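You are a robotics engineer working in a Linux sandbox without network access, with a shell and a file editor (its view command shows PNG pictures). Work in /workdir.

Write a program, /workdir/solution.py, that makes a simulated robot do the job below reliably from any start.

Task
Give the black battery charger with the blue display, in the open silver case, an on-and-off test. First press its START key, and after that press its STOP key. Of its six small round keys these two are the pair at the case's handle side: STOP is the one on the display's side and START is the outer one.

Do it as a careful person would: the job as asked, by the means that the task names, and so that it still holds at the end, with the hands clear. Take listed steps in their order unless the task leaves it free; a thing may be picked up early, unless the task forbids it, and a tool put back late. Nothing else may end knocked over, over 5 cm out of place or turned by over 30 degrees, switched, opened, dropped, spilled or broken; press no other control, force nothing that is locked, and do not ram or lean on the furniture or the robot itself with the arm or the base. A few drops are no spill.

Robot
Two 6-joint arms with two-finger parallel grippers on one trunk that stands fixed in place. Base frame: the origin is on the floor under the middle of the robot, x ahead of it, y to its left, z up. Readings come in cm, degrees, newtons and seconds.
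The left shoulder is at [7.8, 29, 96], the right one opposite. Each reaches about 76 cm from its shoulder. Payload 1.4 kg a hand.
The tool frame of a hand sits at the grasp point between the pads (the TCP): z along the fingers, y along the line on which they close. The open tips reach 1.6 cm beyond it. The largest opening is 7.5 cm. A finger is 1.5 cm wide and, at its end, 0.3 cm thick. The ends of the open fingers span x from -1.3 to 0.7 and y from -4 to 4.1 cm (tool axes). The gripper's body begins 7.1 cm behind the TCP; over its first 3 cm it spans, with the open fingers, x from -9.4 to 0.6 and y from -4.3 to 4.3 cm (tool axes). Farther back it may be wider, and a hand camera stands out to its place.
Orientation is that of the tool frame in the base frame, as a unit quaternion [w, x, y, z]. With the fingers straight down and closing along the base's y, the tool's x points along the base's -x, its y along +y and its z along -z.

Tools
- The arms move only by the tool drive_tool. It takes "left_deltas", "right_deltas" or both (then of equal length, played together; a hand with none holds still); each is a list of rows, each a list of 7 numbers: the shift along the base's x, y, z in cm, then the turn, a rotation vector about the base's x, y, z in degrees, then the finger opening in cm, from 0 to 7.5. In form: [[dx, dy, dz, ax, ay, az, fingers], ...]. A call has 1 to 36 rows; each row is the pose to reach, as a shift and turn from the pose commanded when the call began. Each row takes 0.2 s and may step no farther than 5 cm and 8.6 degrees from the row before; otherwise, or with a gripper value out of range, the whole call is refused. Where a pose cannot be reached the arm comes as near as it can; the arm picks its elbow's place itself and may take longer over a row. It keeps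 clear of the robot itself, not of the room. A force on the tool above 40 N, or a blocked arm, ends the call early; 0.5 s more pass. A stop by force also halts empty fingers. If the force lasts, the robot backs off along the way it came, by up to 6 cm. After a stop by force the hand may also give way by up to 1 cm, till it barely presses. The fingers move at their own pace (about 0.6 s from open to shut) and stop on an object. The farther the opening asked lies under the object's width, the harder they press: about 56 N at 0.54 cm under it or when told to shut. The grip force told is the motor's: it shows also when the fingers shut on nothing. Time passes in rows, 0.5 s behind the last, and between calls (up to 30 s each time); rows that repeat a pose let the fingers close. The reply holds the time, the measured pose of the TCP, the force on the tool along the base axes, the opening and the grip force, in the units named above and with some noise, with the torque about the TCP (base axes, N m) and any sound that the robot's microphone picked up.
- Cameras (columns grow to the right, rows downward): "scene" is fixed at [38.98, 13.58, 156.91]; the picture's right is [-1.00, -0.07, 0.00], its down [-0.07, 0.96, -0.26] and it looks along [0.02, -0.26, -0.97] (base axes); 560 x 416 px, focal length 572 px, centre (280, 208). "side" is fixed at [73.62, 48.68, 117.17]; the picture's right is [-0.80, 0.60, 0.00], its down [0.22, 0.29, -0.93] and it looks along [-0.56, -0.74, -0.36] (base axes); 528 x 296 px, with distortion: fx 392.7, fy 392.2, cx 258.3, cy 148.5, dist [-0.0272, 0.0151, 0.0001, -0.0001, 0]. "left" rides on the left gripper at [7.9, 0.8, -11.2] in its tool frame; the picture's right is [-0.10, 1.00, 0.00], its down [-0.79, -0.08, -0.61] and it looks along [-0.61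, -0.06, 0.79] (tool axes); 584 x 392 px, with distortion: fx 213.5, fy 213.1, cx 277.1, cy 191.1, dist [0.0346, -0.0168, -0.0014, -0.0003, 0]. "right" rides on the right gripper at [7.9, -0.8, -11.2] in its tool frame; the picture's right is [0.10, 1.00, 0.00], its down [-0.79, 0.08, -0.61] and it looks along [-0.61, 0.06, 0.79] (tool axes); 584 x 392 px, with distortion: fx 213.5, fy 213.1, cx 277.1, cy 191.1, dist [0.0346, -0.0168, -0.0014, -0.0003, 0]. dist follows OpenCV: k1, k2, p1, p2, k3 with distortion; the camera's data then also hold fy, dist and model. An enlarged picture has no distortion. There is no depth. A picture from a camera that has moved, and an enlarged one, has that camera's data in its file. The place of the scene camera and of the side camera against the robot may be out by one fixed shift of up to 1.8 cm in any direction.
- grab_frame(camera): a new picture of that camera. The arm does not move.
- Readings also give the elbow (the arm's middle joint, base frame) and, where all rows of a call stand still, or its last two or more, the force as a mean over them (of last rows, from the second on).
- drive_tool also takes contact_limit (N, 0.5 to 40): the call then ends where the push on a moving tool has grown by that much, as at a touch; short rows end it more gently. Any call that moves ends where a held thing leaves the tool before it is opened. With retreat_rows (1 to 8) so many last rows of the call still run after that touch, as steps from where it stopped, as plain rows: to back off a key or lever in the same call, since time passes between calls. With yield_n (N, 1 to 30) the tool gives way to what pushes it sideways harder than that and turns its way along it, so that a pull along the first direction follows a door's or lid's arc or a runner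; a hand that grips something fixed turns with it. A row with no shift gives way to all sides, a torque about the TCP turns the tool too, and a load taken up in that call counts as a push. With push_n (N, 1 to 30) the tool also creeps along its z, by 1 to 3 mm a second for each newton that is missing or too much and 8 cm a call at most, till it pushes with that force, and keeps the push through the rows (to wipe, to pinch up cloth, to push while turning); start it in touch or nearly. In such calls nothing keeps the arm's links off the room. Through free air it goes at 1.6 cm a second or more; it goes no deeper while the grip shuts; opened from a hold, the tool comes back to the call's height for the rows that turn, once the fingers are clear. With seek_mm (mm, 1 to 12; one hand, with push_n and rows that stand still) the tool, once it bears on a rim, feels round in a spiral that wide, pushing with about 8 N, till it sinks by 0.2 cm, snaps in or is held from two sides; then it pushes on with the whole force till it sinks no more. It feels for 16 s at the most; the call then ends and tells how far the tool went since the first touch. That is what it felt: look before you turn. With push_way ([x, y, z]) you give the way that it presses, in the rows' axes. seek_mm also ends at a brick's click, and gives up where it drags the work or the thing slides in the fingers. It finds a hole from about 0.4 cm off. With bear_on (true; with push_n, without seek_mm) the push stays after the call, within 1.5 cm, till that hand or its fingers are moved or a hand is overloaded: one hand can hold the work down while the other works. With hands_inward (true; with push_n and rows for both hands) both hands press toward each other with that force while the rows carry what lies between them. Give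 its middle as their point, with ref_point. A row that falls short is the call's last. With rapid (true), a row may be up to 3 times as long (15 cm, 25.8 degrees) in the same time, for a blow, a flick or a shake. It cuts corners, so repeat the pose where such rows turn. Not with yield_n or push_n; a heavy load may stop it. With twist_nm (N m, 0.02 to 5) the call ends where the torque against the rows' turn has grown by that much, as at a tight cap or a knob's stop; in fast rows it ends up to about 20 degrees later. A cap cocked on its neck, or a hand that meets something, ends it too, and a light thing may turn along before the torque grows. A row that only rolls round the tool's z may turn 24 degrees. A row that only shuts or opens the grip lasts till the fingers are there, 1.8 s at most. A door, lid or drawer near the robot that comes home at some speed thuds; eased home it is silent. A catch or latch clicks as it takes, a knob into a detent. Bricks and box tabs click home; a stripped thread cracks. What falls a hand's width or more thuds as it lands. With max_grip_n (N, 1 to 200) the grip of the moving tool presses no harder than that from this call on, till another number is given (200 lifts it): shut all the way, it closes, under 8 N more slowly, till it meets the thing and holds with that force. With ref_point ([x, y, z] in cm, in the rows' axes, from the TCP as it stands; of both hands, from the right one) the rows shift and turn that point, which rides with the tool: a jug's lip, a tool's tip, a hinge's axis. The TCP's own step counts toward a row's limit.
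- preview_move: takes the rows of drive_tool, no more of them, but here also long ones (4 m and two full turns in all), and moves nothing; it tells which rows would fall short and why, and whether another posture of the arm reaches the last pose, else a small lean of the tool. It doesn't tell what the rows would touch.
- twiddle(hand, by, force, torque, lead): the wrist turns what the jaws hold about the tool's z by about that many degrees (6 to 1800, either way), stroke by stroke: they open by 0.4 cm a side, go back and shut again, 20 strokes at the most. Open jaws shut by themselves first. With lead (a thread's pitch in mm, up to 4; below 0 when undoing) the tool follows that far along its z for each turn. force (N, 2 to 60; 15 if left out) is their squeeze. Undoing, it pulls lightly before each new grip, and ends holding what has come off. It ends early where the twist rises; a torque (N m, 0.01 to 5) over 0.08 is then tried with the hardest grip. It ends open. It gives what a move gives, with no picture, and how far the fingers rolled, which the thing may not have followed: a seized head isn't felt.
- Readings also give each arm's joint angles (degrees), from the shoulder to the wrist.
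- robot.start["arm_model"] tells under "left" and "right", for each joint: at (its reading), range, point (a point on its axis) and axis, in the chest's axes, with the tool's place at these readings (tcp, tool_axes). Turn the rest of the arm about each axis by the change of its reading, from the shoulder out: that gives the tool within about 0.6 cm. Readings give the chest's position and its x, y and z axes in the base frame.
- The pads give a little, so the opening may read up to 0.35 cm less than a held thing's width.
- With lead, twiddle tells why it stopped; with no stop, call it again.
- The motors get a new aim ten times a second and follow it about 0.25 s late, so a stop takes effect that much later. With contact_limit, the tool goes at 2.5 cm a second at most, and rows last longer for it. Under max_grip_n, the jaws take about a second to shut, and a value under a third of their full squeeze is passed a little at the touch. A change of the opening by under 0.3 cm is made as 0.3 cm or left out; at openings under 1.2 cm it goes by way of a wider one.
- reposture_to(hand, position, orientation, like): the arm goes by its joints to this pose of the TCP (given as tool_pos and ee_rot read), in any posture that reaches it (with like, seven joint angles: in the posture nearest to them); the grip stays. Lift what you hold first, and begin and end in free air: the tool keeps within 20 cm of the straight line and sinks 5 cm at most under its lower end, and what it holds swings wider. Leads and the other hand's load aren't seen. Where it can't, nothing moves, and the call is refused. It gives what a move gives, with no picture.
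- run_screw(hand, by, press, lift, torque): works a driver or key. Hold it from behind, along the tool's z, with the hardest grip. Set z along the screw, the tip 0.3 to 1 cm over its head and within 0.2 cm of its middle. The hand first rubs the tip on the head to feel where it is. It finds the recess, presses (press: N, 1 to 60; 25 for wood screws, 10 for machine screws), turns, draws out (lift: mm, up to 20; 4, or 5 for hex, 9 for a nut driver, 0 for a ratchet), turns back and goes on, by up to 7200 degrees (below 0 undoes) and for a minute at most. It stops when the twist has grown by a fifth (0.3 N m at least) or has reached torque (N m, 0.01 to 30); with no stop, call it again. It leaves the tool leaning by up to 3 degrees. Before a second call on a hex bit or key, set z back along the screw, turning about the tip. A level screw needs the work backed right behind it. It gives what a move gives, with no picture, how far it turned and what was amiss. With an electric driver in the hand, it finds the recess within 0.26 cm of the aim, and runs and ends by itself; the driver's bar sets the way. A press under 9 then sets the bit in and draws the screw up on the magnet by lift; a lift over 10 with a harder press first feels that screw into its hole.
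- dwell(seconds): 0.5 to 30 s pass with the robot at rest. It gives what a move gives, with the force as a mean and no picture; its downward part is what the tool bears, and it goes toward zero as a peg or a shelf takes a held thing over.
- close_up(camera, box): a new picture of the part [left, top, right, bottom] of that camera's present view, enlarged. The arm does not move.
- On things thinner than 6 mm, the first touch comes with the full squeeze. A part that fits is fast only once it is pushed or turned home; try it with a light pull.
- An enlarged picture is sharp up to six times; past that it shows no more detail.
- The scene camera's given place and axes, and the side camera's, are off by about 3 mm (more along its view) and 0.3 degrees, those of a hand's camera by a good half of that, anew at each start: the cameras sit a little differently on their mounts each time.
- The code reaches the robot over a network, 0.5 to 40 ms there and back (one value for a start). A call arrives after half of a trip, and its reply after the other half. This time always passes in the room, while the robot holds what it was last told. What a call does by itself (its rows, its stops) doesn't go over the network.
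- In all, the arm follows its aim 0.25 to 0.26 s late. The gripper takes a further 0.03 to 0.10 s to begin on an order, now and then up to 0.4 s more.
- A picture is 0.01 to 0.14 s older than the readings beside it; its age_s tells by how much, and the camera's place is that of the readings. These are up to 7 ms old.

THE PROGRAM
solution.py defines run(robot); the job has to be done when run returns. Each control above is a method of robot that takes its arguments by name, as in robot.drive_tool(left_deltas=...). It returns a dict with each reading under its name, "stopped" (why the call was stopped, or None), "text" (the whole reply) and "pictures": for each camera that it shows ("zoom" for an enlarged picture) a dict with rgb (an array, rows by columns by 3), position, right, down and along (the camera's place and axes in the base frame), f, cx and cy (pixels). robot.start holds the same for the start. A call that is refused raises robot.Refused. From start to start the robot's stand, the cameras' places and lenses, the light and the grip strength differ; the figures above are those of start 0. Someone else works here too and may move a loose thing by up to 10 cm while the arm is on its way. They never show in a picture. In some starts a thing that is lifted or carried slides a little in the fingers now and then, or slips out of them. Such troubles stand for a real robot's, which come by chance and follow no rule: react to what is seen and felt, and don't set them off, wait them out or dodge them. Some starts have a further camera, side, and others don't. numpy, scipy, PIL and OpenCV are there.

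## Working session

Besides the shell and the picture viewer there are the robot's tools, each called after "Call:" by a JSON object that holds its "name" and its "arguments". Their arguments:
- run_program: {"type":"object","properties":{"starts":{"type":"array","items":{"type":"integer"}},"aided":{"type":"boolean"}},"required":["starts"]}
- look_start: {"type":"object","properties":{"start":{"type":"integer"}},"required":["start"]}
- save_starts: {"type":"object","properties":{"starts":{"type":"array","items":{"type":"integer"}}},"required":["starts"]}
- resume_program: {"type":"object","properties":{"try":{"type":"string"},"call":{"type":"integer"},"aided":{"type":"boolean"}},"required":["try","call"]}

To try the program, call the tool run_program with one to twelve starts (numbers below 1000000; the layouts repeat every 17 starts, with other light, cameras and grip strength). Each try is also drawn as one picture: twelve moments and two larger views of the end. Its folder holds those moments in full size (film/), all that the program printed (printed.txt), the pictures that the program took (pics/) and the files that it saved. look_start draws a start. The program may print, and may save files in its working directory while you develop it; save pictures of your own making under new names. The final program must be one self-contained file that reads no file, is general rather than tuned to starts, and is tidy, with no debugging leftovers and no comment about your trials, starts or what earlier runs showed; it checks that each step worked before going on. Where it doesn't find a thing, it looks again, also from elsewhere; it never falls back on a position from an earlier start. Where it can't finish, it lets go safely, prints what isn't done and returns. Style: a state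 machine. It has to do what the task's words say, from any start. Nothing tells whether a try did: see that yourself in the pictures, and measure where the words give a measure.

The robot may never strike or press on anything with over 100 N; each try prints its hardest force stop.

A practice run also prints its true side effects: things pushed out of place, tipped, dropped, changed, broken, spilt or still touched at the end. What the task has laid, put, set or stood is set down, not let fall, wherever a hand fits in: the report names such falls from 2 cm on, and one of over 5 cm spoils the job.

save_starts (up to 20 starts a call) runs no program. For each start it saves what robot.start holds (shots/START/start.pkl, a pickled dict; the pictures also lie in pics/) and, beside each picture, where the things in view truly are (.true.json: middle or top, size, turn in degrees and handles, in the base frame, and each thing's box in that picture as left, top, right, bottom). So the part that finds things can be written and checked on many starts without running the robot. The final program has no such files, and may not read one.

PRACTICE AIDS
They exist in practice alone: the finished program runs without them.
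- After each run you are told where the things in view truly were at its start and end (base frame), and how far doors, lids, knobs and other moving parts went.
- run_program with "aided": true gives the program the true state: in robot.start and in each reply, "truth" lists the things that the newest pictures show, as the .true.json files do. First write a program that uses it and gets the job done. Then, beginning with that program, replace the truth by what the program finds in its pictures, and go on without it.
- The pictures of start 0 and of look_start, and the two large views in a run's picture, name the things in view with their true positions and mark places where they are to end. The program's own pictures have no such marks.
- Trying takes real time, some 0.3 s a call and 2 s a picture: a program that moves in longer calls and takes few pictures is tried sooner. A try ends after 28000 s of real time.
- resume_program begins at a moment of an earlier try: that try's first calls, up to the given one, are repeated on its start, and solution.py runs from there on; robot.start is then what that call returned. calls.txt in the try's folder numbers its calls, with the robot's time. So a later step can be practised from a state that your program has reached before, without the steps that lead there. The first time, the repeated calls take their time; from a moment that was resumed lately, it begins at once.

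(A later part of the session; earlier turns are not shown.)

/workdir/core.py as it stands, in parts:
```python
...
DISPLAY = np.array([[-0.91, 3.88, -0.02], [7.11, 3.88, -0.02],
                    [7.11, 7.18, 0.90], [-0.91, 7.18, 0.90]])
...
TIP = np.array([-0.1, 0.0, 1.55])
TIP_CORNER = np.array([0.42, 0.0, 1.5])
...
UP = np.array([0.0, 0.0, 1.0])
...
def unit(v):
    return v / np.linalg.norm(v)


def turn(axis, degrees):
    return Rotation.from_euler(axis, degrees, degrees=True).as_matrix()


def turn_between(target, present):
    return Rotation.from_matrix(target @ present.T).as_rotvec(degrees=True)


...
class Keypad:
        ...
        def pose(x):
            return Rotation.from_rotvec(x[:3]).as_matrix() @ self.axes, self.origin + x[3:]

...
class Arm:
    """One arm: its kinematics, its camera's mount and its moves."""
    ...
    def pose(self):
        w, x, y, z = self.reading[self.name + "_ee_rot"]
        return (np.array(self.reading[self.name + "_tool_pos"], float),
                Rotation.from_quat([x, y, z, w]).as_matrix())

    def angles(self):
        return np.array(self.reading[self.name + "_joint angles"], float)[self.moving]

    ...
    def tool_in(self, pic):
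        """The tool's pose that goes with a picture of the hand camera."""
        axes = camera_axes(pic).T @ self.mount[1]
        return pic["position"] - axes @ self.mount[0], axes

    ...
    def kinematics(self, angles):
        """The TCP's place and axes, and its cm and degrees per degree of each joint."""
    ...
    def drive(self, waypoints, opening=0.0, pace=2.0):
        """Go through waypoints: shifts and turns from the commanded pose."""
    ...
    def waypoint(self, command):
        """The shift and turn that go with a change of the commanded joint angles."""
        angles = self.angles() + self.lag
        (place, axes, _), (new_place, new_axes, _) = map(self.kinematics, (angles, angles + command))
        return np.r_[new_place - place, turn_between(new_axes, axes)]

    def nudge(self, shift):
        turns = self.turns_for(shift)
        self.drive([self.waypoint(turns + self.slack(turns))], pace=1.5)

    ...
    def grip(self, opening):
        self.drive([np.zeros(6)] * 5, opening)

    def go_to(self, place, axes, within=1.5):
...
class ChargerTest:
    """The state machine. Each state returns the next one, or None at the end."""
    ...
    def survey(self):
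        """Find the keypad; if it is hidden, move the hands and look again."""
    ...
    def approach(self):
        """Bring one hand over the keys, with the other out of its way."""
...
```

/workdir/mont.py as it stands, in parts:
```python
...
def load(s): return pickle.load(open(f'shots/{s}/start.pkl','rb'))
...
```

```bash
cd /workdir && cat > an.py <<'EOF'
import pickle,numpy as np,sys,types
from scipy.spatial.transform import Rotation as Ro
from scipy.optimize import least_squares
import core
np.set_printoptions(suppress=True,linewidth=220,precision=2,sign=' ',floatmode='fixed')
def analyse(d,lo=0,hi=999):
    D=pickle.load(open(f'runs/{d}/log.pkl','rb'))
    arm=core.Arm(types.SimpleNamespace(start=D['start']),'right')
    cp,cr=arm.pose(); qc=arm.angles(); q0=qc.copy()
    for e in D['log'][lo:hi]:
        if e['kind']=='look': print('      tip',e['tip']); continue
        if e['arm']!='right': continue
        w=e['w'][-1]; cp=cp+w[:3]; cr=Ro.from_rotvec(w[3:],degrees=True).as_matrix()@cr
        arm.reading=e['r']; P,R=arm.pose(); q=arm.angles()
        Pm,Rm,_=arm.kinematics(q)
        def mis(x):
            a,b,_=arm.kinematics(x); return np.r_[a-Pm-(cp-P),core.turn_between(b@Rm.T@R,cr)]
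        qn=least_squares(mis,q).x
        print(f"t{e['r']['clock']:5.1f} p{e['pace']:.1f}",'q',q[1:4],'dcmd',(qn-qc)[:4],'dq',(q-q0)[:4],'lag',(qn-q)[:5],'fk',Pm-P, 'F',e['r']['right_ft_force'])
        qc=qn;q0=q
if __name__=='__main__': analyse(sys.argv[1],*map(int,sys.argv[2:]))
EOF
python an.py 010_start8 0 60
```

```text
t  5.5 p2.5 q [ 55.80  44.60  47.30] dcmd [ -8.22  42.30 -48.38 -25.09] dq [ -8.20  41.00 -46.50 -26.10] lag [-0.02  1.30 -1.88  1.01  0.24] fk [ 0.01 -0.00 -0.05] F [-1.8, -0.6, 0.3]
      tip [-0.82 -0.38  9.13]
t  7.2 p2.5 q [ 69.00  22.50  54.30] dcmd [  7.50  14.40 -22.66   8.50] dq [  7.30  13.20 -22.10   7.00] lag [ 0.19  2.50 -2.44  2.51  0.31] fk [ 0.02 -0.01  0.03] F [-2.2, -2.3, -0.5]
t  8.2 p2.5 q [ 70.60  26.10  55.30] dcmd [ 0.25 -0.77  3.68 -0.73] dq [ 0.20  1.60  3.60  1.00] lag [ 0.24  0.13 -2.36  0.78  0.04] fk [-0.01  0.03 -0.00] F [12.4, 6.5, -0.6]
t  9.4 p2.5 q [ 68.80  22.60  55.70] dcmd [ 0.08 -1.68 -1.32 -1.02] dq [ 0.10 -1.80 -3.50  0.40] lag [ 0.22  0.24 -0.17 -0.64  0.07] fk [ 0.01  0.01 -0.01] F [-1.9, -1.8, -0.2]
t 10.4 p2.5 q [ 69.60  26.00  53.30] dcmd [-0.01 -0.36  3.00 -1.70] dq [ 0.00  0.80  3.40 -2.40] lag [ 0.22 -0.92 -0.58  0.05  0.11] fk [ 0.01  0.02  0.01] F [4.6, 3.6, -1.2]
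t 11.3 p2.5 q [ 67.70  26.20  53.30] dcmd [-0.01 -1.01 -0.78  0.87] dq [ 0.00 -1.90  0.20  0.00] lag [ 0.21 -0.03 -1.55  0.92  0.09] fk [-0.02  0.03  0.06] F [5.7, 2.8, 0.0]
t 13.0 p2.0 q [ 66.80  25.10  53.90] dcmd [-0.01 -0.53  1.16 -0.75] dq [ 0.00 -0.90 -1.10  0.60] lag [ 0.20  0.34  0.71 -0.43  0.01] fk [ 0.00  0.01  0.05] F [-7.9, -5.3, -1.2]
t 14.8 p2.0 q [ 67.80  27.30  53.20] dcmd [-0.03  0.28 -0.56  0.42] dq [ 0.00  1.00  2.20 -0.70] lag [ 0.17 -0.38 -2.05  0.69  0.04] fk [ 0.01 -0.03  0.01] F [9.8, 5.5, 0.6]
t 16.1 p2.5 q [ 62.60  37.30  47.50] dcmd [-7.79 -5.53 11.84 -6.45] dq [-7.40 -5.20 10.00 -5.70] lag [-0.22 -0.71 -0.21 -0.06 -0.55] fk [ 0.02 -0.05  0.00] F [8.7, 4.6, 0.7]
      tip [ 1.24  0.24  5.73]
t 17.4 p1.5 q [ 64.20  37.30  49.80] dcmd [ 0.66  2.97  0.62  2.76] dq [ 0.20  1.60  0.00  2.30] lag [ 0.23  0.67  0.41  0.41  0.02] fk [-0.04  0.03 -0.05] F [-8.5, -3.8, 0.1]
      tip [ 0.08 -0.10  3.93]
t 18.5 p1.5 q [ 66.50  37.30  48.50] dcmd [ 0.10  1.94  0.22 -2.40] dq [ 0.10  2.30  0.00 -1.30] lag [ 0.23  0.30  0.62 -0.69 -0.13] fk [-0.03  0.04  0.02] F [2.0, 0.7, 1.4]
      tip [ 0.03 -0.08  1.60]
t 19.5 p1.5 q [ 67.30  36.90  47.90] dcmd [ 0.09  0.76 -0.25 -0.25] dq [ 0.10  0.80 -0.40 -0.60] lag [ 0.22  0.26  0.77 -0.34 -0.10] fk [-0.02  0.01  0.06] F [7.0, 2.4, 1.5]
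      tip [ 0.20  0.02  1.07]
t 20.4 p1.5 q [ 67.30  37.20  49.30] dcmd [ 0.04 -0.61  0.00  1.50] dq [ 0.10  0.00  0.30  1.40] lag [ 0.15 -0.35  0.47 -0.24 -0.23] fk [ 0.00 -0.04  0.04] F [8.4, 3.9, -0.7]
      tip [-0.51 -0.11  0.60]
t 21.6 p1.5 q [ 66.10  36.40  50.80] dcmd [ 0.02 -2.40 -0.26  1.10] dq [ 0.00 -1.20 -0.80  1.50] lag [ 0.17 -1.55  1.01 -0.64 -0.25] fk [ 0.02 -0.03 -0.00] F [13.8, 5.4, -0.5]
      tip [-0.56 -0.13  1.94]
t 22.5 p1.5 q [ 66.10  36.40  48.50] dcmd [-0.36  1.40  0.47 -2.87] dq [-0.20  0.00  0.00 -2.30] lag [ 0.01 -0.15  1.49 -1.21 -0.01] fk [-0.02  0.03  0.02] F [4.8, 2.3, 1.4]
      tip [ 0.32  0.28  2.54]
t 23.3 p1.5 q [ 67.00  36.70  49.30] dcmd [-0.40  0.94 -0.38  1.74] dq [-0.20  0.90  0.30  0.80] lag [-0.19 -0.11  0.80 -0.27 -0.09] fk [ 0.05 -0.07  0.02] F [-2.1, -0.2, 1.2]
      tip [-0.27 -0.00  1.32]
t 24.2 p1.5 q [ 66.90  37.40  47.80] dcmd [-0.09  0.15 -0.08 -1.52] dq [-0.10 -0.10  0.70 -1.50] lag [-0.17  0.14  0.02 -0.29 -0.03] fk [ 0.01 -0.06  0.01] F [-11.9, -3.9, -0.7]
      tip [ 0.16  0.05  1.28]
t 25.0 p1.5 q [ 67.10  37.80  48.50] dcmd [ 0.10  0.04  0.22  1.14] dq [ 0.10  0.20  0.40  0.70] lag [-0.17 -0.03 -0.16  0.16 -0.03] fk [-0.01 -0.02 -0.06] F [-4.9, -2.7, -0.2]
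      tip [-0.31 -0.15  0.74]
t 26.4 p1.5 q [ 66.20  35.00  50.80] dcmd [-0.03 -2.24 -0.59  1.13] dq [-0.10 -0.90 -2.80  2.30] lag [-0.10 -1.36  2.04 -1.02 -0.05] fk [-0.01 -0.05 -0.07] F [14.3, 6.3, 0.0]
      tip [-0.00 -0.04  2.96]
t 27.4 p1.5 q [ 67.20  36.50  47.90] dcmd [-0.02  3.24 -0.57 -1.88] dq [ 0.10  1.00  1.50 -2.90] lag [-0.22  0.88 -0.03 -0.00 -0.06] fk [ 0.03 -0.01 -0.01] F [-15.5, -6.2, -0.2]
      tip [ 0.39  0.07  1.63]
t 28.3 p1.5 q [ 67.80  37.40  49.10] dcmd [ 0.48 -1.19  0.36  1.95] dq [ 0.20  0.60  0.90  1.20] lag [ 0.06 -0.91 -0.57  0.75  0.07] fk [-0.03 -0.03 -0.03] F [11.7, 4.7, -1.7]
      tip [-0.58 -0.29  0.00]
t 29.5 p1.5 q [ 64.60  34.10  52.80] dcmd [ 0.07 -3.11 -2.05  2.53] dq [ 0.00 -3.20 -3.30  3.70] lag [ 0.13 -0.82  0.68 -0.42  0.07] fk [ 0.00  0.04  0.01] F [7.2, 2.8, 0.2]
      tip [-0.21 -0.14  4.77]
t 31.0 p1.5 q [ 67.10  35.20  49.10] dcmd [-0.24  4.42 -0.67 -2.63] dq [-0.10  2.50  1.10 -3.70] lag [-0.01  1.10 -1.09  0.65 -0.00] fk [ 0.00 -0.08 -0.06] F [-13.6, -6.2, 0.1]
      tip [ 0.44  0.11  2.31]
t 31.8 p1.5 q [ 68.10  33.80  51.30] dcmd [ 0.17  0.21  0.37  1.52] dq [ 0.00  1.00 -1.40  2.20] lag [ 0.15  0.31  0.68 -0.03  0.05] fk [-0.02 -0.00 -0.01] F [-11.4, -5.2, 0.0]
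      tip [-0.15 -0.12  1.64]
t 32.7 p1.5 q [ 68.70  33.70  50.00] dcmd [ 0.05  0.67 -0.19 -1.80] dq [ 0.10  0.60 -0.10 -1.30] lag [ 0.10  0.38  0.59 -0.53 -0.03] fk [ 0.02 -0.02  0.00] F [-5.2, -3.0, 0.2]
      tip [ 0.20  0.03  1.28]
t 33.5 p1.5 q [ 68.90  34.40  51.10] dcmd [ 0.07 -0.12  0.16  1.30] dq [ 0.00  0.20  0.70  1.10] lag [ 0.17  0.06  0.05 -0.33  0.05] fk [ 0.05 -0.03  0.04] F [-13.2, -4.9, -1.2]
      tip [-0.59 -0.28  0.31]
t 34.7 p1.5 q [ 67.30  33.40  53.00] dcmd [ 0.00 -3.33 -0.41  1.68] dq [ 0.00 -1.60 -1.00  1.90] lag [ 0.18 -1.66  0.64 -0.55 -0.05] fk [ 0.01 -0.05  0.00] F [-2.1, -1.2, -2.8]
      tip [-0.55 -0.26  2.26]
t 35.8 p1.5 q [ 67.40  33.20  50.20] dcmd [ 0.12  2.01 -0.17 -2.77] dq [ 0.10  0.10 -0.20 -2.80] lag [ 0.19  0.25  0.68 -0.52  0.01] fk [-0.03  0.04 -0.00] F [1.6, 0.4, 1.6]
      tip [ 0.53  0.20  2.89]
t 36.6 p1.5 q [ 68.10  34.80  50.80] dcmd [-0.21  0.75  0.10  1.81] dq [-0.20  0.70  1.60  0.60] lag [ 0.19  0.29 -0.82  0.69  0.01] fk [ 0.00 -0.01 -0.02] F [11.0, 5.0, -0.4]
t 37.7 p2.5 q [ 71.60  18.50  64.00] dcmd [  0.08   3.74 -20.21  16.24] dq [  0.10   3.50 -16.30  13.20] lag [ 0.17  0.53 -4.73  3.72  0.16] fk [-0.02  0.05 -0.02] F [-6.7, -3.3, 0.7]
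t 38.5 p2.5 q [ 73.70  18.30  66.90] dcmd [-0.12 -1.70  0.00  1.07] dq [-0.10  2.10 -0.20  2.90] lag [ 0.15 -3.27 -4.53  1.90  0.27] fk [ 0.03 -0.02  0.04] F [-6.5, -3.0, -2.7]
t 39.2 p2.5 q [ 74.40  14.30  67.40] dcmd [ 0.03 -3.30  0.00 -2.19] dq [ 0.10  0.70 -4.00  0.50] lag [ 0.08 -7.27 -0.53 -0.79  0.31] fk [-0.02  0.01  0.01] F [1.8, 0.5, -3.3]
t 39.9 p2.5 q [ 72.40  13.00  67.10] dcmd [-0.05 -2.08 -0.00 -0.70] dq [ 0.00 -2.00 -1.30 -0.30] lag [ 0.03 -7.35  0.77 -1.19  0.40] fk [-0.01  0.01 -0.01] F [-0.4, -0.1, -1.6]
t 43.2 p2.5 q [ 15.50  89.90  73.60] dcmd [  4.54 -43.76  49.02  25.46] dq [  7.10 -56.90  76.90   6.50] lag [ -2.53   5.80 -27.11  17.78  -4.55] fk [ 0.01  0.01 -0.02] F [0.5, 0.3, -0.4]
t 46.8 p2.5 q [ 55.20  44.80  47.60] dcmd [ -4.92  42.85 -49.02 -27.53] dq [ -7.40  39.70 -45.10 -26.00] lag [ -0.05   8.95 -31.03  16.25   0.92] fk [ 0.00 -0.03 -0.02] F [-14.8, -5.1, -3.2]
      tip [-0.43 -0.29  8.80]
t 48.5 p2.5 q [ 69.90  20.70  55.80] dcmd [ 7.03  3.86 -0.00 -3.78] dq [  7.00  14.70 -24.10   8.20] lag [-0.02 -1.90 -6.93  4.27  1.12] fk [ 0.02 -0.06  0.05] F [-5.9, -4.0, 0.1]
t 49.4 p2.5 q [ 72.10  26.20  55.80] dcmd [ 0.33  0.82  0.00  0.86] dq [ 0.20  2.20  5.50  0.00] lag [  0.11  -3.28 -12.43   5.13   1.06] fk [-0.03  0.04  0.05] F [5.3, 2.9, -2.9]
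```

```bash
cd /workdir && python an.py 010_start4
```

```text
t  5.3 p2.5 q [ 52.50  45.90  59.70] dcmd [ -6.20  39.35 -41.77 -19.24] dq [ -6.00  38.50 -40.80 -19.20] lag [-0.20  0.85 -0.97 -0.04  0.43] fk [ 0.01  0.03  0.05] F [-7.9, -4.4, -0.9]
      tip [-1.31 -0.26  9.74]
t  6.8 p2.5 q [ 70.90  17.30  69.20] dcmd [  6.55  20.17 -31.18  10.78] dq [  5.50  18.40 -28.60   9.50] lag [ 0.85  2.62 -3.54  1.25  0.66] fk [-0.02 -0.01 -0.00] F [-4.4, -3.7, 1.0]
t  7.6 p2.5 q [ 70.70  19.30  68.40] dcmd [ 1.02  0.53 -0.00 -0.11] dq [ 0.40 -0.20  2.00 -0.80] lag [ 1.47  3.35 -5.55  1.94  0.68] fk [ 0.02 -0.02  0.02] F [-5.2, -4.0, 0.8]
t  8.3 p2.5 q [ 72.40  14.20  70.70] dcmd [ 0.60 -0.17 -0.00 -0.35] dq [ 0.30  1.70 -5.10  2.30] lag [ 1.77  1.48 -0.45 -0.71  0.62] fk [ 0.01 -0.01 -0.04] F [1.0, -0.7, 1.2]
t  9.0 p2.5 q [ 71.70  16.10  69.90] dcmd [ 0.33  0.56  0.00 -0.02] dq [ 0.20 -0.70  1.90 -0.80] lag [ 1.90  2.75 -2.35  0.08  0.34] fk [-0.02 -0.01 -0.01] F [0.7, -1.0, -0.5]
t  9.7 p2.5 q [ 71.00  17.90  68.70] dcmd [ 0.13  0.31  0.00 -0.16] dq [ 0.10 -0.70  1.80 -1.20] lag [ 1.93  3.75 -4.14  1.12  0.12] fk [-0.00 -0.01  0.02] F [2.2, 0.7, 0.7]
t 11.5 p2.0 q [ 71.40  17.30  69.00] dcmd [-0.02  0.07  0.00  0.02] dq [ 0.00  0.40 -0.60  0.30] lag [ 1.91  3.42 -3.54  0.84  0.11] fk [ 0.01 -0.03 -0.05] F [-2.6, -0.8, -0.8]
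t 13.2 p2.0 q [ 71.50  17.00  69.20] dcmd [ 0.01 -0.02 -0.00  0.02] dq [ 0.00  0.10 -0.30  0.20] lag [ 1.92  3.30 -3.24  0.66  0.12] fk [-0.01 -0.03 -0.04] F [-1.9, -1.7, 0.7]
t 14.6 p2.5 q [ 58.20  46.00  55.00] dcmd [-6.63 -4.60  8.75 -3.08] dq [ -6.80 -13.30  29.00 -14.20] lag [  2.09  12.00 -23.50  11.78  -0.15] fk [ 0.03  0.02  0.05] F [2.4, 1.8, -0.7]
      tip [ 0.03 -0.45  4.75]
t 15.8 p1.5 q [ 60.70  46.10  53.40] dcmd [ 0.66  4.65 -1.45 -0.97] dq [ 0.30  2.50  0.10 -1.60] lag [  2.45  14.15 -25.05  12.40   0.08] fk [ 0.03  0.00  0.07] F [0.0, -0.6, 2.2]
      tip [ 0.06 -0.29  2.56]
t 16.7 p1.5 q [ 61.40  47.00  51.80] dcmd [ 0.27  1.81 -0.86 -0.52] dq [ 0.30  0.70  0.90 -1.60] lag [  2.42  15.27 -26.80  13.49   0.09] fk [ 0.00  0.02 -0.04] F [-5.2, -3.5, 1.8]
      tip [ 0.06 -0.00  1.70]
t 17.6 p1.5 q [ 62.80  46.70  51.80] dcmd [-0.01  1.69 -1.78  0.67] dq [ 0.00  1.40 -0.30  0.00] lag [  2.41  15.56 -28.28  14.16   0.21] fk [-0.01 -0.02 -0.06] F [-0.4, -0.7, 0.6]
      tip [-0.13 -0.04  0.51]
t 18.8 p0.3 q [ 63.50  46.50  51.30] dcmd [-0.18  1.32 -1.11  0.02] dq [ 0.00  0.70 -0.20 -0.50] lag [  2.22  16.18 -29.19  14.68   0.13] fk [ 0.02 -0.02  0.03] F [2.2, 0.4, 0.9]
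t 19.9 p4.0 q [ 63.90  46.60  51.40] dcmd [-0.20 -1.17  8.95 -0.36] dq [-0.20  0.40  0.10  0.10] lag [  2.23  14.61 -20.34  14.23   1.33] fk [-0.03  0.05 -0.02] F [-0.1, -0.3, 6.1]
t 21.4 p3.0 q [ 60.40  45.60  54.60] dcmd [ 0.52 -6.35 -3.94  1.13] dq [ 0.30 -3.50 -1.00  3.20] lag [  2.45  11.76 -23.28  12.16   0.22] fk [-0.01  0.01 -0.03] F [2.5, 1.2, -1.6]
      tip [-0.31 -0.06  2.93]
      tip [-0.32 -2.06  2.94]
t 22.6 p1.5 q [ 60.70  45.50  51.40] dcmd [ 1.63  3.44 -3.40 -2.56] dq [ 1.70  0.30 -0.10 -3.20] lag [  2.38  14.91 -26.58  12.81   0.19] fk [-0.05  0.04  0.00] F [-13.4, -7.4, -0.5]
      tip [ 0.09 -0.02  3.26]
t 23.6 p1.5 q [ 62.20  46.20  49.60] dcmd [ 0.01  2.51 -1.67 -0.01] dq [ 0.00  1.50  0.70 -1.80] lag [  2.39  15.92 -28.95  14.60   0.34] fk [-0.00  0.04  0.02] F [1.6, 1.1, 2.2]
      tip [ 0.12  0.02  1.52]
t 24.5 p1.5 q [ 62.60  46.50  49.60] dcmd [ 0.01  0.07  0.82 -0.43] dq [ 0.00  0.40  0.30  0.00] lag [  2.40  15.58 -28.43  14.17   0.30] fk [-0.02  0.04  0.02] F [-7.2, -4.3, -0.2]
      tip [-0.10 -0.06  0.97]
t 26.1 p0.3 q [ 63.60  46.60  48.60] dcmd [-0.32  3.51 -4.31  1.41] dq [-0.10  1.00  0.10 -1.00] lag [  2.18  18.10 -32.84  16.57   0.25] fk [ 0.02 -0.01 -0.03] F [-0.9, -0.7, 1.0]
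t 27.2 p4.0 q [ 64.30  46.10  49.40] dcmd [-0.14 -1.09  7.31  0.44] dq [ 0.00  0.70 -0.50  0.80] lag [  2.05  16.31 -25.03  16.21   1.38] fk [ 0.00  0.03  0.02] F [-8.7, -3.5, 3.8]
t 28.6 p3.0 q [ 61.20  45.50  52.70] dcmd [ 0.54 -5.40 -4.36  1.44] dq [ 0.40 -3.10 -0.60  3.30] lag [  2.19  14.02 -28.79  14.35   0.11] fk [-0.05  0.04 -0.07] F [-3.0, -3.4, -3.0]
      tip [-0.66 -0.08  2.47]
t 30.1 p2.5 q [ 61.60  29.40  66.20] dcmd [-0.04 -3.95 -2.96  6.32] dq [ -0.10   0.40 -16.10  13.50] lag [  2.25   9.67 -15.64   7.16   0.18] fk [ 0.01 -0.00 -0.03] F [-8.5, -4.6, -1.7]
t 31.1 p2.5 q [ 63.20  31.00  65.70] dcmd [-0.00  1.79  0.00  0.27] dq [ 0.20  1.60  1.60 -0.50] lag [  2.05   9.86 -17.24   7.93   0.16] fk [ 0.05 -0.04 -0.00] F [-10.4, -6.4, -2.4]
t 34.4 p2.5 q [ 15.10  86.00  78.80] dcmd [  4.91 -53.61  67.72   6.33] dq [  3.00 -48.10  55.00  13.10] lag [ 3.96  4.35 -4.53  1.16  1.03] fk [ 0.00 -0.02 -0.01] F [3.9, 1.8, 2.1]
```

```bash
cd /workdir && cat > probe.py <<'EOF'


import time
def run(robot):
    job = ChargerTest(robot)
    job.survey(); job.approach()
    arm = job.arm
    def watch(tag, n=14, dt=0.12):
        out = [arm.pose()[0]]
        for _ in range(n):
            time.sleep(dt)
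            r = robot.close_up(camera="right", box=[0, 0, 30, 30])
            out.append(arm.tool_in(r["pictures"]["zoom"])[0])
        out = np.array(out)
        print(tag, "q", arm.angles(), "z", (out[:, 2] - out[0, 2]).round(2).tolist(), "x", (out[:, 0] - out[0, 0]).round(2).tolist())
    watch("approach")
    arm.nudge(np.array([0.5, 0, 0])); watch("nudge")
    arm.nudge(np.array([0, 0, -2.0])); watch("nudge down")
    arm.go_to(arm.pose()[0] + [-1, 6, 1], job.hand_axes, within=3); watch("cal")
    arm.grip(2.0); watch("grip")
    arm.drive([np.zeros(6)] * 5, 2.0); watch("zero")
EOF
cat core.py probe.py > solution.py
```

```text
(no output)
```

Call:
{"name": "run_program", "arguments": {"starts": [8], "aided": true}}

```text
start 8: the program crashed; ended at 17 s after 65 calls; force stops 1, the hardest at 40 N; side effects: none; picture: runs/011_start8/film.png
truly, at the start (base frame, cm): start key middle [61.9, -2.0, 80.2], slid to -0.0 (shut 0.0, open 0.2); stop key middle [61.9, 0.0, 80.2], slid to -0.0 (shut 0.0, open 0.2); left case latch middle [52.4, 14.6, 78.5], turned to 146.0 degrees (shut 0.0, open 146.0); right case latch middle [52.4, -14.8, 78.5], turned to 146.0 degrees (shut 0.0, open 146.0); case handle middle [51.9, 0.0, 76.6], turned to 33.0 degrees (shut 33.0, open 165.0); ribbon balance board middle [57.7, -13.5, 77.7], turned -90.0 degrees; charge plug middle [60.9, -4.3, 75.7], turned 154.0 degrees; charge lead middle [62.6, -7.2, 76.7]; minus key middle [65.0, 0.0, 80.2], slid to -0.0 (shut 0.0, open 0.2); battery charger middle [65.4, 6.7, 78.2], turned -90.0 degrees; case divider middle [65.0, -12.9, 78.7], turned -90.0 degrees; case divider middle [65.0, -14.1, 78.6], turned -90.0 degrees; case divider middle [65.1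, -11.6, 78.8], turned -90.0 degrees; case divider middle [65.0, -15.4, 78.5], turned -90.0 degrees; plus key middle [65.0, -2.0, 80.2], slid to -0.0 (shut 0.0, open 0.2); carton lid middle [67.8, -19.6, 82.7], turned to -0.0 degrees (shut 0.0, open 130.0)
truly, at the end (base frame, cm): start key middle [61.9, -2.0, 80.2], slid to -0.0 (shut 0.0, open 0.2); stop key middle [61.9, 0.0, 80.2], slid to -0.0 (shut 0.0, open 0.2); minus key middle [65.0, 0.0, 80.2], slid to -0.0 (shut 0.0, open 0.2); plus key middle [65.0, -2.0, 80.2], slid to -0.0 (shut 0.0, open 0.2); mode key middle [68.1, 0.0, 80.2], slid to -0.0 (shut 0.0, open 0.2); cell count key middle [68.1, -2.0, 80.2], slid to -0.0 (shut 0.0, open 0.2); battery charger middle [65.4, 6.7, 78.2], turned -90.0 degrees; case handle middle [51.9, 0.0, 76.6], turned to 33.0 degrees (shut 33.0, open 165.0); charge plug middle [60.9, -4.3, 75.7], turned 154.0 degrees; charge lead middle [62.6, -7.2, 76.7]; case divider middle [65.1, -11.6, 78.8], turned -90.0 degrees; left case latch middle [52.4, 14.6, 78.5], turned to 146.0 degrees (shut 0.0, open 146.0); case divider middle [65.0, -12.9, 78.7], turned -90.0 degrees; balance board bag middle [68.7, -7.6, 77.5], turned -90.0 degrees; case divider middle [65.0, -14.1, 78.6], turned -90.0 degrees; ribbon balance board middle [57.7, -13.5, 77.7], turned -90.0 degrees
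truly, parts that move: start key slides from 0 (shut) to 2 (open) mm: -0 at the start, -0 to -0 on the way, -0 at the end; stop key slides from 0 (shut) to 2 (open) mm: -0 at the start, -0 to -0 on the way, -0 at the end; left case latch turns from 0 (shut) to 146 (open) degrees: 146 at the start, 146 to 146 on the way, 146 at the end; right case latch turns from 0 (shut) to 146 (open) degrees: 146 at the start, 146 to 146 on the way, 146 at the end; case handle turns from 33 (shut) to 165 (open) degrees: 33 at the start, 33 to 33 on the way, 33 at the end; minus key slides from 0 (shut) to 2 (open) mm: -0 at the start, -0 to -0 on the way, -0 at the end; plus key slides from 0 (shut) to 2 (open) mm: -0 at the start, -0 to -0 on the way, -0 at the end; carton lid turns from 0 (shut) to 130 (open) degrees: -0 at the start, -0 to -0 on the way, -0 at the end
approach q [22.6 55.8 44.6 47.3 86.7 85. ] z [0.0, -0.0, -0.0, -0.0, -0.0, -0.0, -0.0, -0.0, -0.0, -0.0, -0.0, -0.0, -0.0, -0.0, -0.0] x [0.0, 0.07, 0.07, 0.07, 0.07, 0.07, 0.07, 0.07, 0.07, 0.07, 0.07, 0.07, 0.07, 0.07, 0.07]
nudge q [22.5 56.3 43.6 46.6 86.8 85. ] z [0.0, -0.06, -0.06, -0.06, -0.06, -0.06, -0.07, -0.07, -0.07, -0.07, -0.07, -0.07, -0.07, -0.07, -0.07] x [0.0, 0.08, 0.07, 0.07, 0.07, 0.07, 0.07, 0.07, 0.07, 0.07, 0.08, 0.08, 0.08, 0.08, 0.08]
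nudge down q [22.5 57.7 43.9 46.  87.  85. ] z [0.0, -0.06, -0.04, -0.04, -0.05, -0.05, -0.05, -0.05, -0.06, -0.06, -0.06, -0.06, -0.06, -0.06, -0.06] x [0.0, 0.07, 0.06, 0.06, 0.06, 0.06, 0.06, 0.06, 0.06, 0.06, 0.06, 0.06, 0.06, 0.06, 0.06]
cal q [27.7 68.4 20.8 58.  89.5 90. ] z [0.0, 0.39, 0.49, 0.34, 0.22, -0.42, -0.66, -0.55, -0.55, -0.91, -1.41, -1.93, -2.44, -2.94, -3.07] x [0.0, 0.14, 0.17, 0.17, 0.12, -0.04, -0.17, -0.16, -0.16, -0.29, -0.46, -0.66, -0.87, -1.08, -1.14]
Traceback (most recent call last):
  File "solution.py", line 634, in run
    arm.grip(2.0); watch("grip")
    ~~~~~~~~^^^^^
  File "solution.py", line 365, in grip
    self.drive([np.zeros(6)] * 5, opening)
    ~~~~~~~~~~^^^^^^^^^^^^^^^^^^^^^^^^^^^^
  File "solution.py", line 338, in drive
    raise Trouble(f"the {self.name} arm was stopped: {self.reading['stopped']}")
<run_path>.Trouble: the right arm was stopped: stopped in row 1 (right hand): the force on the tool passed its limit at 40 N (the readings are from after the stop); the commanded pose is now the measured one
```

```bash
cd /workdir && cat > probe.py <<'EOF'


import time
def run(robot):
    np.set_printoptions(suppress=True, linewidth=200)
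    job = ChargerTest(robot)
    job.survey(); job.approach()
    arm = job.arm
    def watch(tag, n=6):
        out = [np.r_[arm.angles()[1:4], arm.pose()[0][2]]]
        F = [round(np.linalg.norm(arm.reading["right_ft_force"]))]
        for _ in range(n):
            arm.reading = robot.dwell(seconds=0.5)
            out.append(np.r_[arm.angles()[1:4], arm.pose()[0][2]])
            F.append(round(np.linalg.norm(arm.reading["right_ft_force"])))
        out = np.array(out)
        print(tag, out[0].round(1), "j2", (out[1:, 0] - out[0, 0]).round(1), "j3", (out[1:, 1] - out[0, 1]).round(1), "z", (out[1:, 3] - out[0, 3]).round(1), F)
    watch("approach")
    try:
        for target in (55, 45, 40, 36, 32, 28):
            d = target - arm.angles()[2]
            arm.drive([arm.waypoint(np.array([0, -0.5 * d, d, -0.5 * d, 0, 0]))], pace=1.0); watch(target)
            arm.drive([np.array([0, 0, -1.5, 0, 0, 0])]); watch("down")
            arm.drive([np.array([0, 0, 1.5, 0, 0, 0])]); watch("up")
    except Trouble as t:
        print(t)
EOF
cat core.py probe.py > solution.py
```

```text
(no output)
```

Call:
{"name": "run_program", "arguments": {"starts": [8,5], "aided": true}}

```text
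start 8: the program ran to its end; ended at 134 s after 137 calls; force stops 0; side effects: none; picture: runs/012_start8/film.png
truly, at the start (base frame, cm): start key middle [61.9, -2.0, 80.2], slid to -0.0 (shut 0.0, open 0.2); stop key middle [61.9, 0.0, 80.2], slid to -0.0 (shut 0.0, open 0.2); left case latch middle [52.4, 14.6, 78.5], turned to 146.0 degrees (shut 0.0, open 146.0); right case latch middle [52.4, -14.8, 78.5], turned to 146.0 degrees (shut 0.0, open 146.0); case handle middle [51.9, 0.0, 76.6], turned to 33.0 degrees (shut 33.0, open 165.0); ribbon balance board middle [57.7, -13.5, 77.7], turned -90.0 degrees; charge plug middle [60.9, -4.3, 75.7], turned 154.0 degrees; charge lead middle [62.6, -7.2, 76.7]; minus key middle [65.0, 0.0, 80.2], slid to -0.0 (shut 0.0, open 0.2); battery charger middle [65.4, 6.7, 78.2], turned -90.0 degrees; case divider middle [65.0, -12.9, 78.7], turned -90.0 degrees; case divider middle [65.0, -14.1, 78.6], turned -90.0 degrees; case divider middle [65.1, -11.6, 78.8], turned -90.0 degrees; case divider middle [65.0, -15.4, 78.5], turned -90.0 degrees; plus key middle [65.0, -2.0, 80.2], slid to -0.0 (shut 0.0, open 0.2); carton lid middle [67.8, -19.6, 82.7], turned to -0.0 degrees (shut 0.0, open 130.0)
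truly, at the end (base frame, cm): start key middle [61.9, -2.0, 80.2], slid to -0.0 (shut 0.0, open 0.2); stop key middle [61.9, 0.0, 80.2], slid to -0.0 (shut 0.0, open 0.2); plus key middle [65.0, -2.0, 80.2], slid to -0.0 (shut 0.0, open 0.2); minus key middle [65.0, 0.0, 80.2], slid to -0.0 (shut 0.0, open 0.2); cell count key middle [68.1, -2.0, 80.2], slid to -0.0 (shut 0.0, open 0.2); mode key middle [68.1, 0.0, 80.2], slid to -0.0 (shut 0.0, open 0.2); charge lead middle [62.6, -7.2, 76.7]; charge plug middle [60.9, -4.3, 75.7], turned 154.0 degrees; case divider middle [65.1, -11.6, 78.8], turned -90.0 degrees; battery charger middle [65.4, 6.7, 78.2], turned -90.0 degrees; case divider middle [65.0, -12.9, 78.7], turned -90.0 degrees; balance board bag middle [68.7, -7.6, 77.5], turned -90.0 degrees; case divider middle [65.0, -14.1, 78.6], turned -90.0 degrees; case handle middle [51.9, 0.0, 76.6], turned to 33.0 degrees (shut 33.0, open 165.0); case divider middle [65.0, -15.4, 78.5], turned -90.0 degrees; ribbon balance board middle [57.7, -13.5, 77.7], turned -90.0 degrees
truly, parts that move: start key slides from 0 (shut) to 2 (open) mm: -0 at the start, -0 to -0 on the way, -0 at the end; stop key slides from 0 (shut) to 2 (open) mm: -0 at the start, -0 to -0 on the way, -0 at the end; left case latch turns from 0 (shut) to 146 (open) degrees: 146 at the start, 146 to 146 on the way, 146 at the end; right case latch turns from 0 (shut) to 146 (open) degrees: 146 at the start, 146 to 146 on the way, 146 at the end; case handle turns from 33 (shut) to 165 (open) degrees: 33 at the start, 33 to 33 on the way, 33 at the end; minus key slides from 0 (shut) to 2 (open) mm: -0 at the start, -0 to -0 on the way, -0 at the end; plus key slides from 0 (shut)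 to 2 (open) mm: -0 at the start, -0 to -0 on the way, -0 at the end; carton lid turns from 0 (shut) to 130 (open) degrees: -0 at the start, -0 to -0 on the way, -0 at the end
47.3 92.2] j2 [0. 0. 0. 0. 0. 0.] j3 [0. 0. 0. 0. 0. 0.] z [0. 0. 0. 0. 0. 0.] [15, 9, 8, 9, 9, 8, 8]
55 [52.6 53.7 43.2 90.3] j2 [0. 0. 0. 0. 0. 0.] j3 [0.  0.  0.  0.  0.  0.1] z [-0. -0. -0. -0.  0.  0.] [10, 8, 8, 8, 9, 7, 7]
down [52.6 56.7 39.7 89. ] j2 [0. 0. 0. 0. 0. 0.] j3 [0.1 0.1 0.1 0.1 0.1 0.1] z [0. 0. 0. 0. 0. 0.] [7, 7, 8, 7, 6, 7, 6]
up [52.2 54.9 42.1 90.1] j2 [0. 0. 0. 0. 0. 0.] j3 [ 0.  -0.1 -0.1 -0.1 -0.1 -0.1] z [-0.  0.  0.  0.  0.  0.] [5, 2, 2, 3, 2, 2, 3]
45 [55.7 44.4 47.3 92.4] j2 [-0.1 -0.1  0.   0.   0.   0. ] j3 [ 0.   0.  -0.1 -0.1 -0.1 -0.1] z [0. 0. 0. 0. 0. 0.] [12, 10, 8, 8, 9, 9, 8]
down [56.1 47.8 44.6 90.2] j2 [0. 0. 0. 0. 0. 0.] j3 [0. 0. 0. 0. 0. 0.] z [-0. -0. -0. -0. -0. -0.] [6, 4, 3, 4, 3, 3, 3]
up [55.7 44.7 47.2 92.1] j2 [0. 0. 0. 0. 0. 0.] j3 [ 0.  -0.1 -0.1 -0.1 -0.1 -0.1] z [0. 0. 0. 0. 0. 0.] [8, 6, 6, 6, 6, 6, 6]
40 [57.6 40.3 49.3 92.6] j2 [0. 0. 0. 0. 0. 0.] j3 [-0.1 -0.1 -0.1 -0.1 -0.1 -0.1] z [0. 0. 0. 0. 0. 0.] [12, 8, 9, 9, 10, 9, 9]
down [58.2 43.5 46.8 90.4] j2 [0. 0. 0. 0. 0. 0.] j3 [0. 0. 0. 0. 0. 0.] z [ 0.  0.  0. -0. -0. -0.] [3, 3, 2, 2, 3, 3, 3]
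up [57.6 40.  49.3 92.7] j2 [0.  0.  0.1 0.1 0.1 0.1] j3 [ 0.   0.   0.  -0.1 -0.1 -0.1] z [ 0.  0.  0.  0.  0. -0.] [10, 9, 9, 8, 8, 8, 8]
36 [59.5 37.  50.9 92.4] j2 [0. 0. 0. 0. 0. 0.] j3 [0. 0. 0. 0. 0. 0.] z [0. 0. 0. 0. 0. 0.] [10, 9, 9, 9, 9, 9, 8]
down [60.3 40.2 48.4 90. ] j2 [0.1 0.  0.  0.  0.  0. ] j3 [0. 0. 0. 0. 0. 0.] z [-0. -0. -0. -0. -0. -0.] [9, 6, 6, 7, 6, 7, 6]
up [59.5 36.5 51.1 92.6] j2 [0. 0. 0. 0. 0. 0.] j3 [0. 0. 0. 0. 0. 0.] z [-0. -0. -0. -0. -0. -0.] [9, 8, 9, 9, 7, 10, 8]
32 [61.3 33.5 52.8 92.3] j2 [0. 0. 0. 0. 0. 0.] j3 [-0.2 -0.2 -0.2 -0.2 -0.2 -0.3] z [0.1 0.1 0.1 0.1 0.1 0.2] [14, 12, 12, 11, 11, 12, 11]
down [62.4 36.9 50.1 89.5] j2 [0.1 0.  0.  0.  0.  0. ] j3 [0.1 0.1 0.1 0.1 0.1 0.2] z [-0.1 -0.1 -0.1 -0.1 -0.1 -0.1] [15, 12, 11, 12, 11, 9, 11]
up [61.1 32.3 53.2 93.2] j2 [0.1 0.1 0.1 0.1 0.2 0.2] j3 [0.1 0.1 0.  0.  0.  0. ] z [-0.2 -0.2 -0.2 -0.2 -0.2 -0.2] [6, 14, 14, 13, 13, 14, 12]
28 [63.5 29.2 55.3 92.3] j2 [0. 0. 0. 0. 0. 0.] j3 [-0.5 -0.5 -0.6 -0.6 -0.6 -0.6] z [0.3 0.3 0.3 0.3 0.4 0.4] [14, 11, 10, 10, 11, 10, 9]
down [64.8 33.6 52.3 88.7] j2 [-0.1 -0.1 -0.1 -0.2 -0.2 -0.2] j3 [0.  0.1 0.1 0.1 0.1 0.1] z [0.1 0.2 0.2 0.2 0.2 0.2] [6, 14, 14, 14, 14, 14, 13]
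up [62.7 28.4 54.6 93.8] j2 [0.5 0.5 0.5 0.5 0.5 0.5] j3 [0.1 0.1 0.  0.  0.  0. ] z [-0.7 -0.7 -0.7 -0.7 -0.7 -0.7] [14, 11, 11, 11, 12, 12, 11]

start 5: the program ran to its end; ended at 136 s after 137 calls; force stops 0; side effects: none; picture: runs/012_start5/film.png
truly, at the start (base frame, cm): start key middle [61.9, -2.0, 80.2], slid to -0.0 (shut 0.0, open 0.2); stop key middle [61.9, 0.0, 80.2], slid to -0.0 (shut 0.0, open 0.2); left case latch middle [52.4, 14.6, 78.5], turned to 146.0 degrees (shut 0.0, open 146.0); case handle middle [51.9, 0.0, 76.6], turned to 33.0 degrees (shut 33.0, open 165.0); right case latch middle [52.4, -14.8, 78.5], turned to 146.0 degrees (shut 0.0, open 146.0); ribbon balance board middle [57.7, -13.5, 77.7], turned -90.0 degrees; minus key middle [65.0, 0.0, 80.2], slid to -0.0 (shut 0.0, open 0.2); battery charger middle [65.4, 6.7, 78.2], turned -90.0 degrees; charge plug middle [60.9, -4.3, 75.7], turned 154.0 degrees; plus key middle [65.0, -2.0, 80.2], slid to -0.0 (shut 0.0, open 0.2); charge lead middle [62.6, -7.2, 76.7]; case divider middle [65.0, -14.1, 78.6], turned -90.0 degrees; case divider middle [65.0, -15.4, 78.5], turned -90.0 degrees; case divider middle [65.0, -12.9, 78.7], turned -90.0 degrees; case divider middle [65.1, -11.6, 78.8], turned -90.0 degrees; mode key middle [68.1, 0.0, 80.2], slid to -0.0 (shut 0.0, open 0.2)
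truly, at the end (base frame, cm): start key middle [61.9, -2.0, 80.2], slid to -0.0 (shut 0.0, open 0.2); stop key middle [61.9, 0.0, 80.2], slid to -0.0 (shut 0.0, open 0.2); plus key middle [65.0, -2.0, 80.2], slid to -0.0 (shut 0.0, open 0.2); minus key middle [65.0, 0.0, 80.2], slid to -0.0 (shut 0.0, open 0.2); cell count key middle [68.1, -2.0, 80.2], slid to -0.0 (shut 0.0, open 0.2); mode key middle [68.1, 0.0, 80.2], slid to -0.0 (shut 0.0, open 0.2); charge lead middle [62.6, -7.2, 76.7]; case divider middle [65.1, -11.6, 78.8], turned -90.0 degrees; charge plug middle [60.9, -4.3, 75.7], turned 154.0 degrees; case divider middle [65.0, -12.9, 78.7], turned -90.0 degrees; case divider middle [65.0, -14.1, 78.6], turned -90.0 degrees; balance board bag middle [68.7, -7.6, 77.5], turned -90.0 degrees; battery charger middle [65.4, 6.7, 78.2], turned -90.0 degrees; case divider middle [65.0, -15.4, 78.5], turned -90.0 degrees; case handle middle [51.9, 0.0, 76.6], turned to 33.0 degrees (shut 33.0, open 165.0); ribbon balance board middle [57.7, -13.5, 77.7], turned -90.0 degrees
truly, parts that move: start key slides from 0 (shut) to 2 (open) mm: -0 at the start, -0 to -0 on the way, -0 at the end; stop key slides from 0 (shut) to 2 (open) mm: -0 at the start, -0 to -0 on the way, -0 at the end; left case latch turns from 0 (shut) to 146 (open) degrees: 146 at the start, 146 to 146 on the way, 146 at the end; case handle turns from 33 (shut) to 165 (open) degrees: 33 at the start, 33 to 33 on the way, 33 at the end; right case latch turns from 0 (shut) to 146 (open) degrees: 146 at the start, 146 to 146 on the way, 146 at the end; minus key slides from 0 (shut) to 2 (open) mm: -0 at the start, -0 to -0 on the way, -0 at the end; plus key slides from 0 (shut)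 to 2 (open) mm: -0 at the start, -0 to -0 on the way, -0 at the end; mode key slides from 0 (shut) to 2 (open) mm: -0 at the start, -0 to -0 on the way, -0 at the end
 0.  0.  0. ] [16, 9, 10, 9, 9, 9, 8]
55 [51.9 54.5 42.3 90.6] j2 [0.1 0.1 0.1 0.1 0.  0. ] j3 [0.4 0.4 0.4 0.4 0.4 0.4] z [-0.3 -0.3 -0.3 -0.3 -0.3 -0.3] [14, 7, 6, 6, 7, 6, 7]
down [52.2 57.4 39.2 89.1] j2 [ 0.   0.   0.   0.   0.  -0.1] j3 [0.  0.1 0.1 0.1 0.1 0.1] z [0. 0. 0. 0. 0. 0.] [8, 7, 6, 8, 5, 6, 7]
up [51.8 56.2 41.5 89.8] j2 [0. 0. 0. 0. 0. 0.] j3 [ 0.  -0.1 -0.1 -0.1 -0.1 -0.1] z [0.  0.  0.  0.1 0.1 0.1] [3, 3, 2, 2, 3, 3, 2]
45 [55.3 45.8 46.6 91.9] j2 [0. 0. 0. 0. 0. 0.] j3 [ 0.  -0.1 -0.1 -0.1 -0.1 -0.1] z [0. 0. 0. 0. 0. 0.] [14, 14, 13, 13, 12, 12, 12]
down [56.1 47.8 44.4 90.2] j2 [0.1 0.1 0.1 0.1 0.1 0.1] j3 [0. 0. 0. 0. 0. 0.] z [-0. -0. -0. -0. -0. -0.] [6, 4, 4, 3, 4, 4, 3]
up [55.7 45.3 46.9 91.8] j2 [0. 0. 0. 0. 0. 0.] j3 [-0.1 -0.2 -0.2 -0.2 -0.2 -0.2] z [0.1 0.1 0.1 0.1 0.1 0.1] [14, 8, 8, 6, 7, 7, 6]
40 [57.4 41.2 48.9 92.3] j2 [0.  0.1 0.1 0.1 0.1 0.1] j3 [ 0.  -0.3 -0.3 -0.3 -0.3 -0.3] z [0.  0.1 0.1 0.1 0.1 0.1] [12, 11, 10, 8, 9, 8, 8]
down [58.4 42.6 46.8 90.7] j2 [0. 0. 0. 0. 0. 0.] j3 [0. 0. 0. 0. 0. 0.] z [ 0.  0. -0. -0. -0. -0.] [5, 2, 1, 1, 2, 2, 2]
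up [58.1 39.4 49.7 92.5] j2 [0.  0.  0.  0.  0.1 0.1] j3 [ 0.   0.   0.  -0.1 -0.1 -0.1] z [-0. -0. -0. -0. -0.  0.] [12, 10, 10, 9, 9, 9, 9]
36 [59.6 37.  50.9 92.3] j2 [0. 0. 0. 0. 0. 0.] j3 [ 0.   0.   0.   0.  -0.1 -0.1] z [0. 0. 0. 0. 0. 0.] [13, 11, 10, 11, 11, 11, 10]
down [60.6 38.8 48.7 90.5] j2 [0. 0. 0. 0. 0. 0.] j3 [0.  0.  0.  0.1 0.1 0.1] z [ 0. -0. -0. -0. -0. -0.] [4, 8, 8, 8, 7, 7, 6]
up [60.4 35.2 51.8 92.4] j2 [0. 0. 0. 0. 0. 0.] j3 [-0.7 -0.7 -0.7 -0.8 -0.8 -0.8] z [0.4 0.4 0.4 0.4 0.4 0.4] [14, 9, 9, 10, 9, 9, 8]
32 [61.7 32.8 53.  92.3] j2 [0. 0. 0. 0. 0. 0.] j3 [ 0.   0.   0.   0.   0.  -0.1] z [0. 0. 0. 0. 0. 0.] [13, 9, 10, 9, 9, 9, 9]
down [62.4 38.  49.6 89. ] j2 [-0.1 -0.1 -0.1 -0.1 -0.1 -0.1] j3 [0.  0.  0.  0.  0.  0.1] z [0.2 0.2 0.2 0.2 0.2 0.2] [16, 13, 13, 12, 12, 13, 12]
up [60.6 33.  52.3 93.5] j2 [0.5 0.5 0.5 0.5 0.5 0.5] j3 [0.1 0.1 0.1 0.1 0.  0. ] z [-0.7 -0.7 -0.7 -0.7 -0.7 -0.7] [11, 13, 12, 13, 13, 14, 13]
28 [63.4 30.1 55.  91.9] j2 [0.2 0.2 0.2 0.2 0.2 0.2] j3 [-0.4 -0.4 -0.4 -0.4 -0.5 -0.5] z [0.  0.  0.  0.1 0.1 0.1] [6, 11, 9, 9, 10, 9, 9]
down [65.  34.5 51.6 88.1] j2 [-1.  -1.  -1.1 -1.1 -1.1 -1.1] j3 [0.3 0.3 0.4 0.4 0.4 0.4] z [1. 1. 1. 1. 1. 1.] [17, 12, 12, 12, 11, 13, 12]
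up [62.2 30.5 53.6 93.2] j2 [0.1 0.1 0.1 0.1 0.1 0.1] j3 [0.1 0.1 0.1 0.1 0.1 0. ] z [-0.3 -0.3 -0.3 -0.3 -0.3 -0.3] [12, 13, 12, 13, 11, 12, 12]
```

```bash
cd /workdir && python - <<'EOF'
import pickle,numpy as np,types,core
from core import *
np.set_printoptions(suppress=True,linewidth=220,precision=1)
D=pickle.load(open('runs/010_start8/log.pkl','rb'))
arm=Arm(types.SimpleNamespace(start=D['start']),'right')
print(arm.limits, arm.joint_points, arm.model_tool[0])
def ik(place,axes):
    def mis(q):
        a,b,_=arm.kinematics(q);return np.r_[a-place,turn_between(b,axes)]
    r=least_squares(mis,[22,55,50,47,87,85]);return r.x if abs(r.fun).max()<.05 else r.x*np.nan
for X in (51.9,56.9,61.9):
  o=np.array([X,-2,80.4]);radial=o+[0,1,0]-arm.shoulder
  for lean in (14,20,26,30,34,38,42,46):
    axes=turn('z',np.degrees(np.arctan2(radial[1],radial[0])))@turn('y',-lean)@turn('z',-90)@np.diag([-1.,1,-1])
    sight=axes@unit(TIP_CORNER-arm.mount[0]);corner=o+DISPLAY.mean(0)+sight*6/sight[2]
    P=[o+9*UP-axes@TIP,o-axes@TIP,o+[0,2,0]-axes@TIP,corner-axes@TIP_CORNER]
    print(X,lean,'elbow',np.array([ik(p,axes)[2] for p in P]),'key',ik(P[2],axes),'body clear',round(8.65*np.cos(np.radians(lean))-4.3*np.sin(np.radians(lean))-2.3,1))
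EOF
```

```text
[[-148.  173.]
 [ -88.  118.]
 [   2.  175.]
 [ -88.   88.]
 [   2.  178.]
 [-118.  118.]] [array([  6. , -30. ,  91.9]), array([  7.7, -29. ,  96. ]), array([ 13.5, -25.5, 121.5]), array([ 35.2, -12.7, 120.6]), array([ 38.7, -10.6, 113.2]), array([ 35.3, -12.6, 109.7])] [ 31.  -12.4  96.5]
51.9 14 elbow [47.9 63.8 58.9  nan] key [28.4 56.8 58.9 50.3 89.1 86.2] body clear 5.1
51.9 20 elbow [64.3 76.3 72.4 54.7] key [28.2 50.6 72.4 37.  88.6 86.2] body clear 4.4
51.9 26 elbow [76.7 86.7 83.3 72.6] key [28.1 46.1 83.3 24.7 88.2 86.2] body clear 3.6
51.9 30 elbow [83.9 92.8 89.7 82.3] key [28.  43.8 89.7 16.6 87.8 86.3] body clear 3.0
51.9 34 elbow [90.4 98.3 95.4 91. ] key [27.9 42.  95.4  8.6 87.5 86.3] body clear 2.5
51.9 38 elbow [ 96.3 103.4 100.6  99. ] key [ 27.8  40.8 100.6   0.7  87.2  86.4] body clear 1.9
51.9 42 elbow [101.8 108.  105.3 106.5] key [ 27.7  40.1 105.3  -7.3  86.9  86.6] body clear 1.3
51.9 46 elbow [106.9 112.1 109.5 113.7] key [ 27.6  40.  109.5 -15.4  86.6  86.7] body clear 0.6
56.9 14 elbow [ nan 31.5  nan  nan] key [nan nan nan nan nan nan] body clear 5.1
56.9 20 elbow [35.4 54.8 49.2  nan] key [26.  62.8 49.2 48.  88.7 86.5] body clear 4.4
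56.9 26 elbow [56.7 68.9 64.8 50.7] key [25.8 55.9 64.8 33.3 88.3 86.5] body clear 3.6
56.9 30 elbow [66.4 76.5 72.9 64.4] key [25.8 52.8 72.9 24.4 88.  86.6] body clear 3.0
56.9 34 elbow [74.5 83.1 79.9 75.3] key [25.7 50.3 79.9 15.9 87.8 86.7] body clear 2.5
56.9 38 elbow [81.6 89.  86.  84.8] key [25.6 48.6 86.   7.5 87.5 86.8] body clear 1.9
56.9 42 elbow [87.9 94.2 91.4 93.4] key [25.5 47.4 91.4 -0.7 87.2 86.9] body clear 1.3
56.9 46 elbow [ 93.5  98.8  96.1 101.4] key [25.4 46.8 96.1 -8.8 86.9 87. ] body clear 0.6
61.9 14 elbow [nan nan nan nan] key [nan nan nan nan nan nan] body clear 5.1
61.9 20 elbow [nan nan nan nan] key [nan nan nan nan nan nan] body clear 4.4
61.9 26 elbow [ nan 41.5 33.3  nan] key [23.9 72.1 33.3 48.7 88.5 86.8] body clear 3.6
61.9 30 elbow [38.2 54.2 49.  34. ] key [23.8 65.1 49.  35.9 88.2 86.9] body clear 3.0
61.9 34 elbow [52.3 63.6 59.4 53.7] key [23.8 60.9 59.4 25.7 88.  87. ] body clear 2.5
61.9 38 elbow [62.4 71.2 67.6 66.8] key [23.7 58.1 67.6 16.4 87.7 87.1] body clear 1.9
61.9 42 elbow [70.6 77.6 74.4 77.5] key [23.6 56.1 74.4  7.6 87.5 87.2] body clear 1.3
61.9 46 elbow [77.5 83.1 80.1 86.9] key [23.6 54.8 80.1 -0.8 87.2 87.3] body clear 0.6
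```

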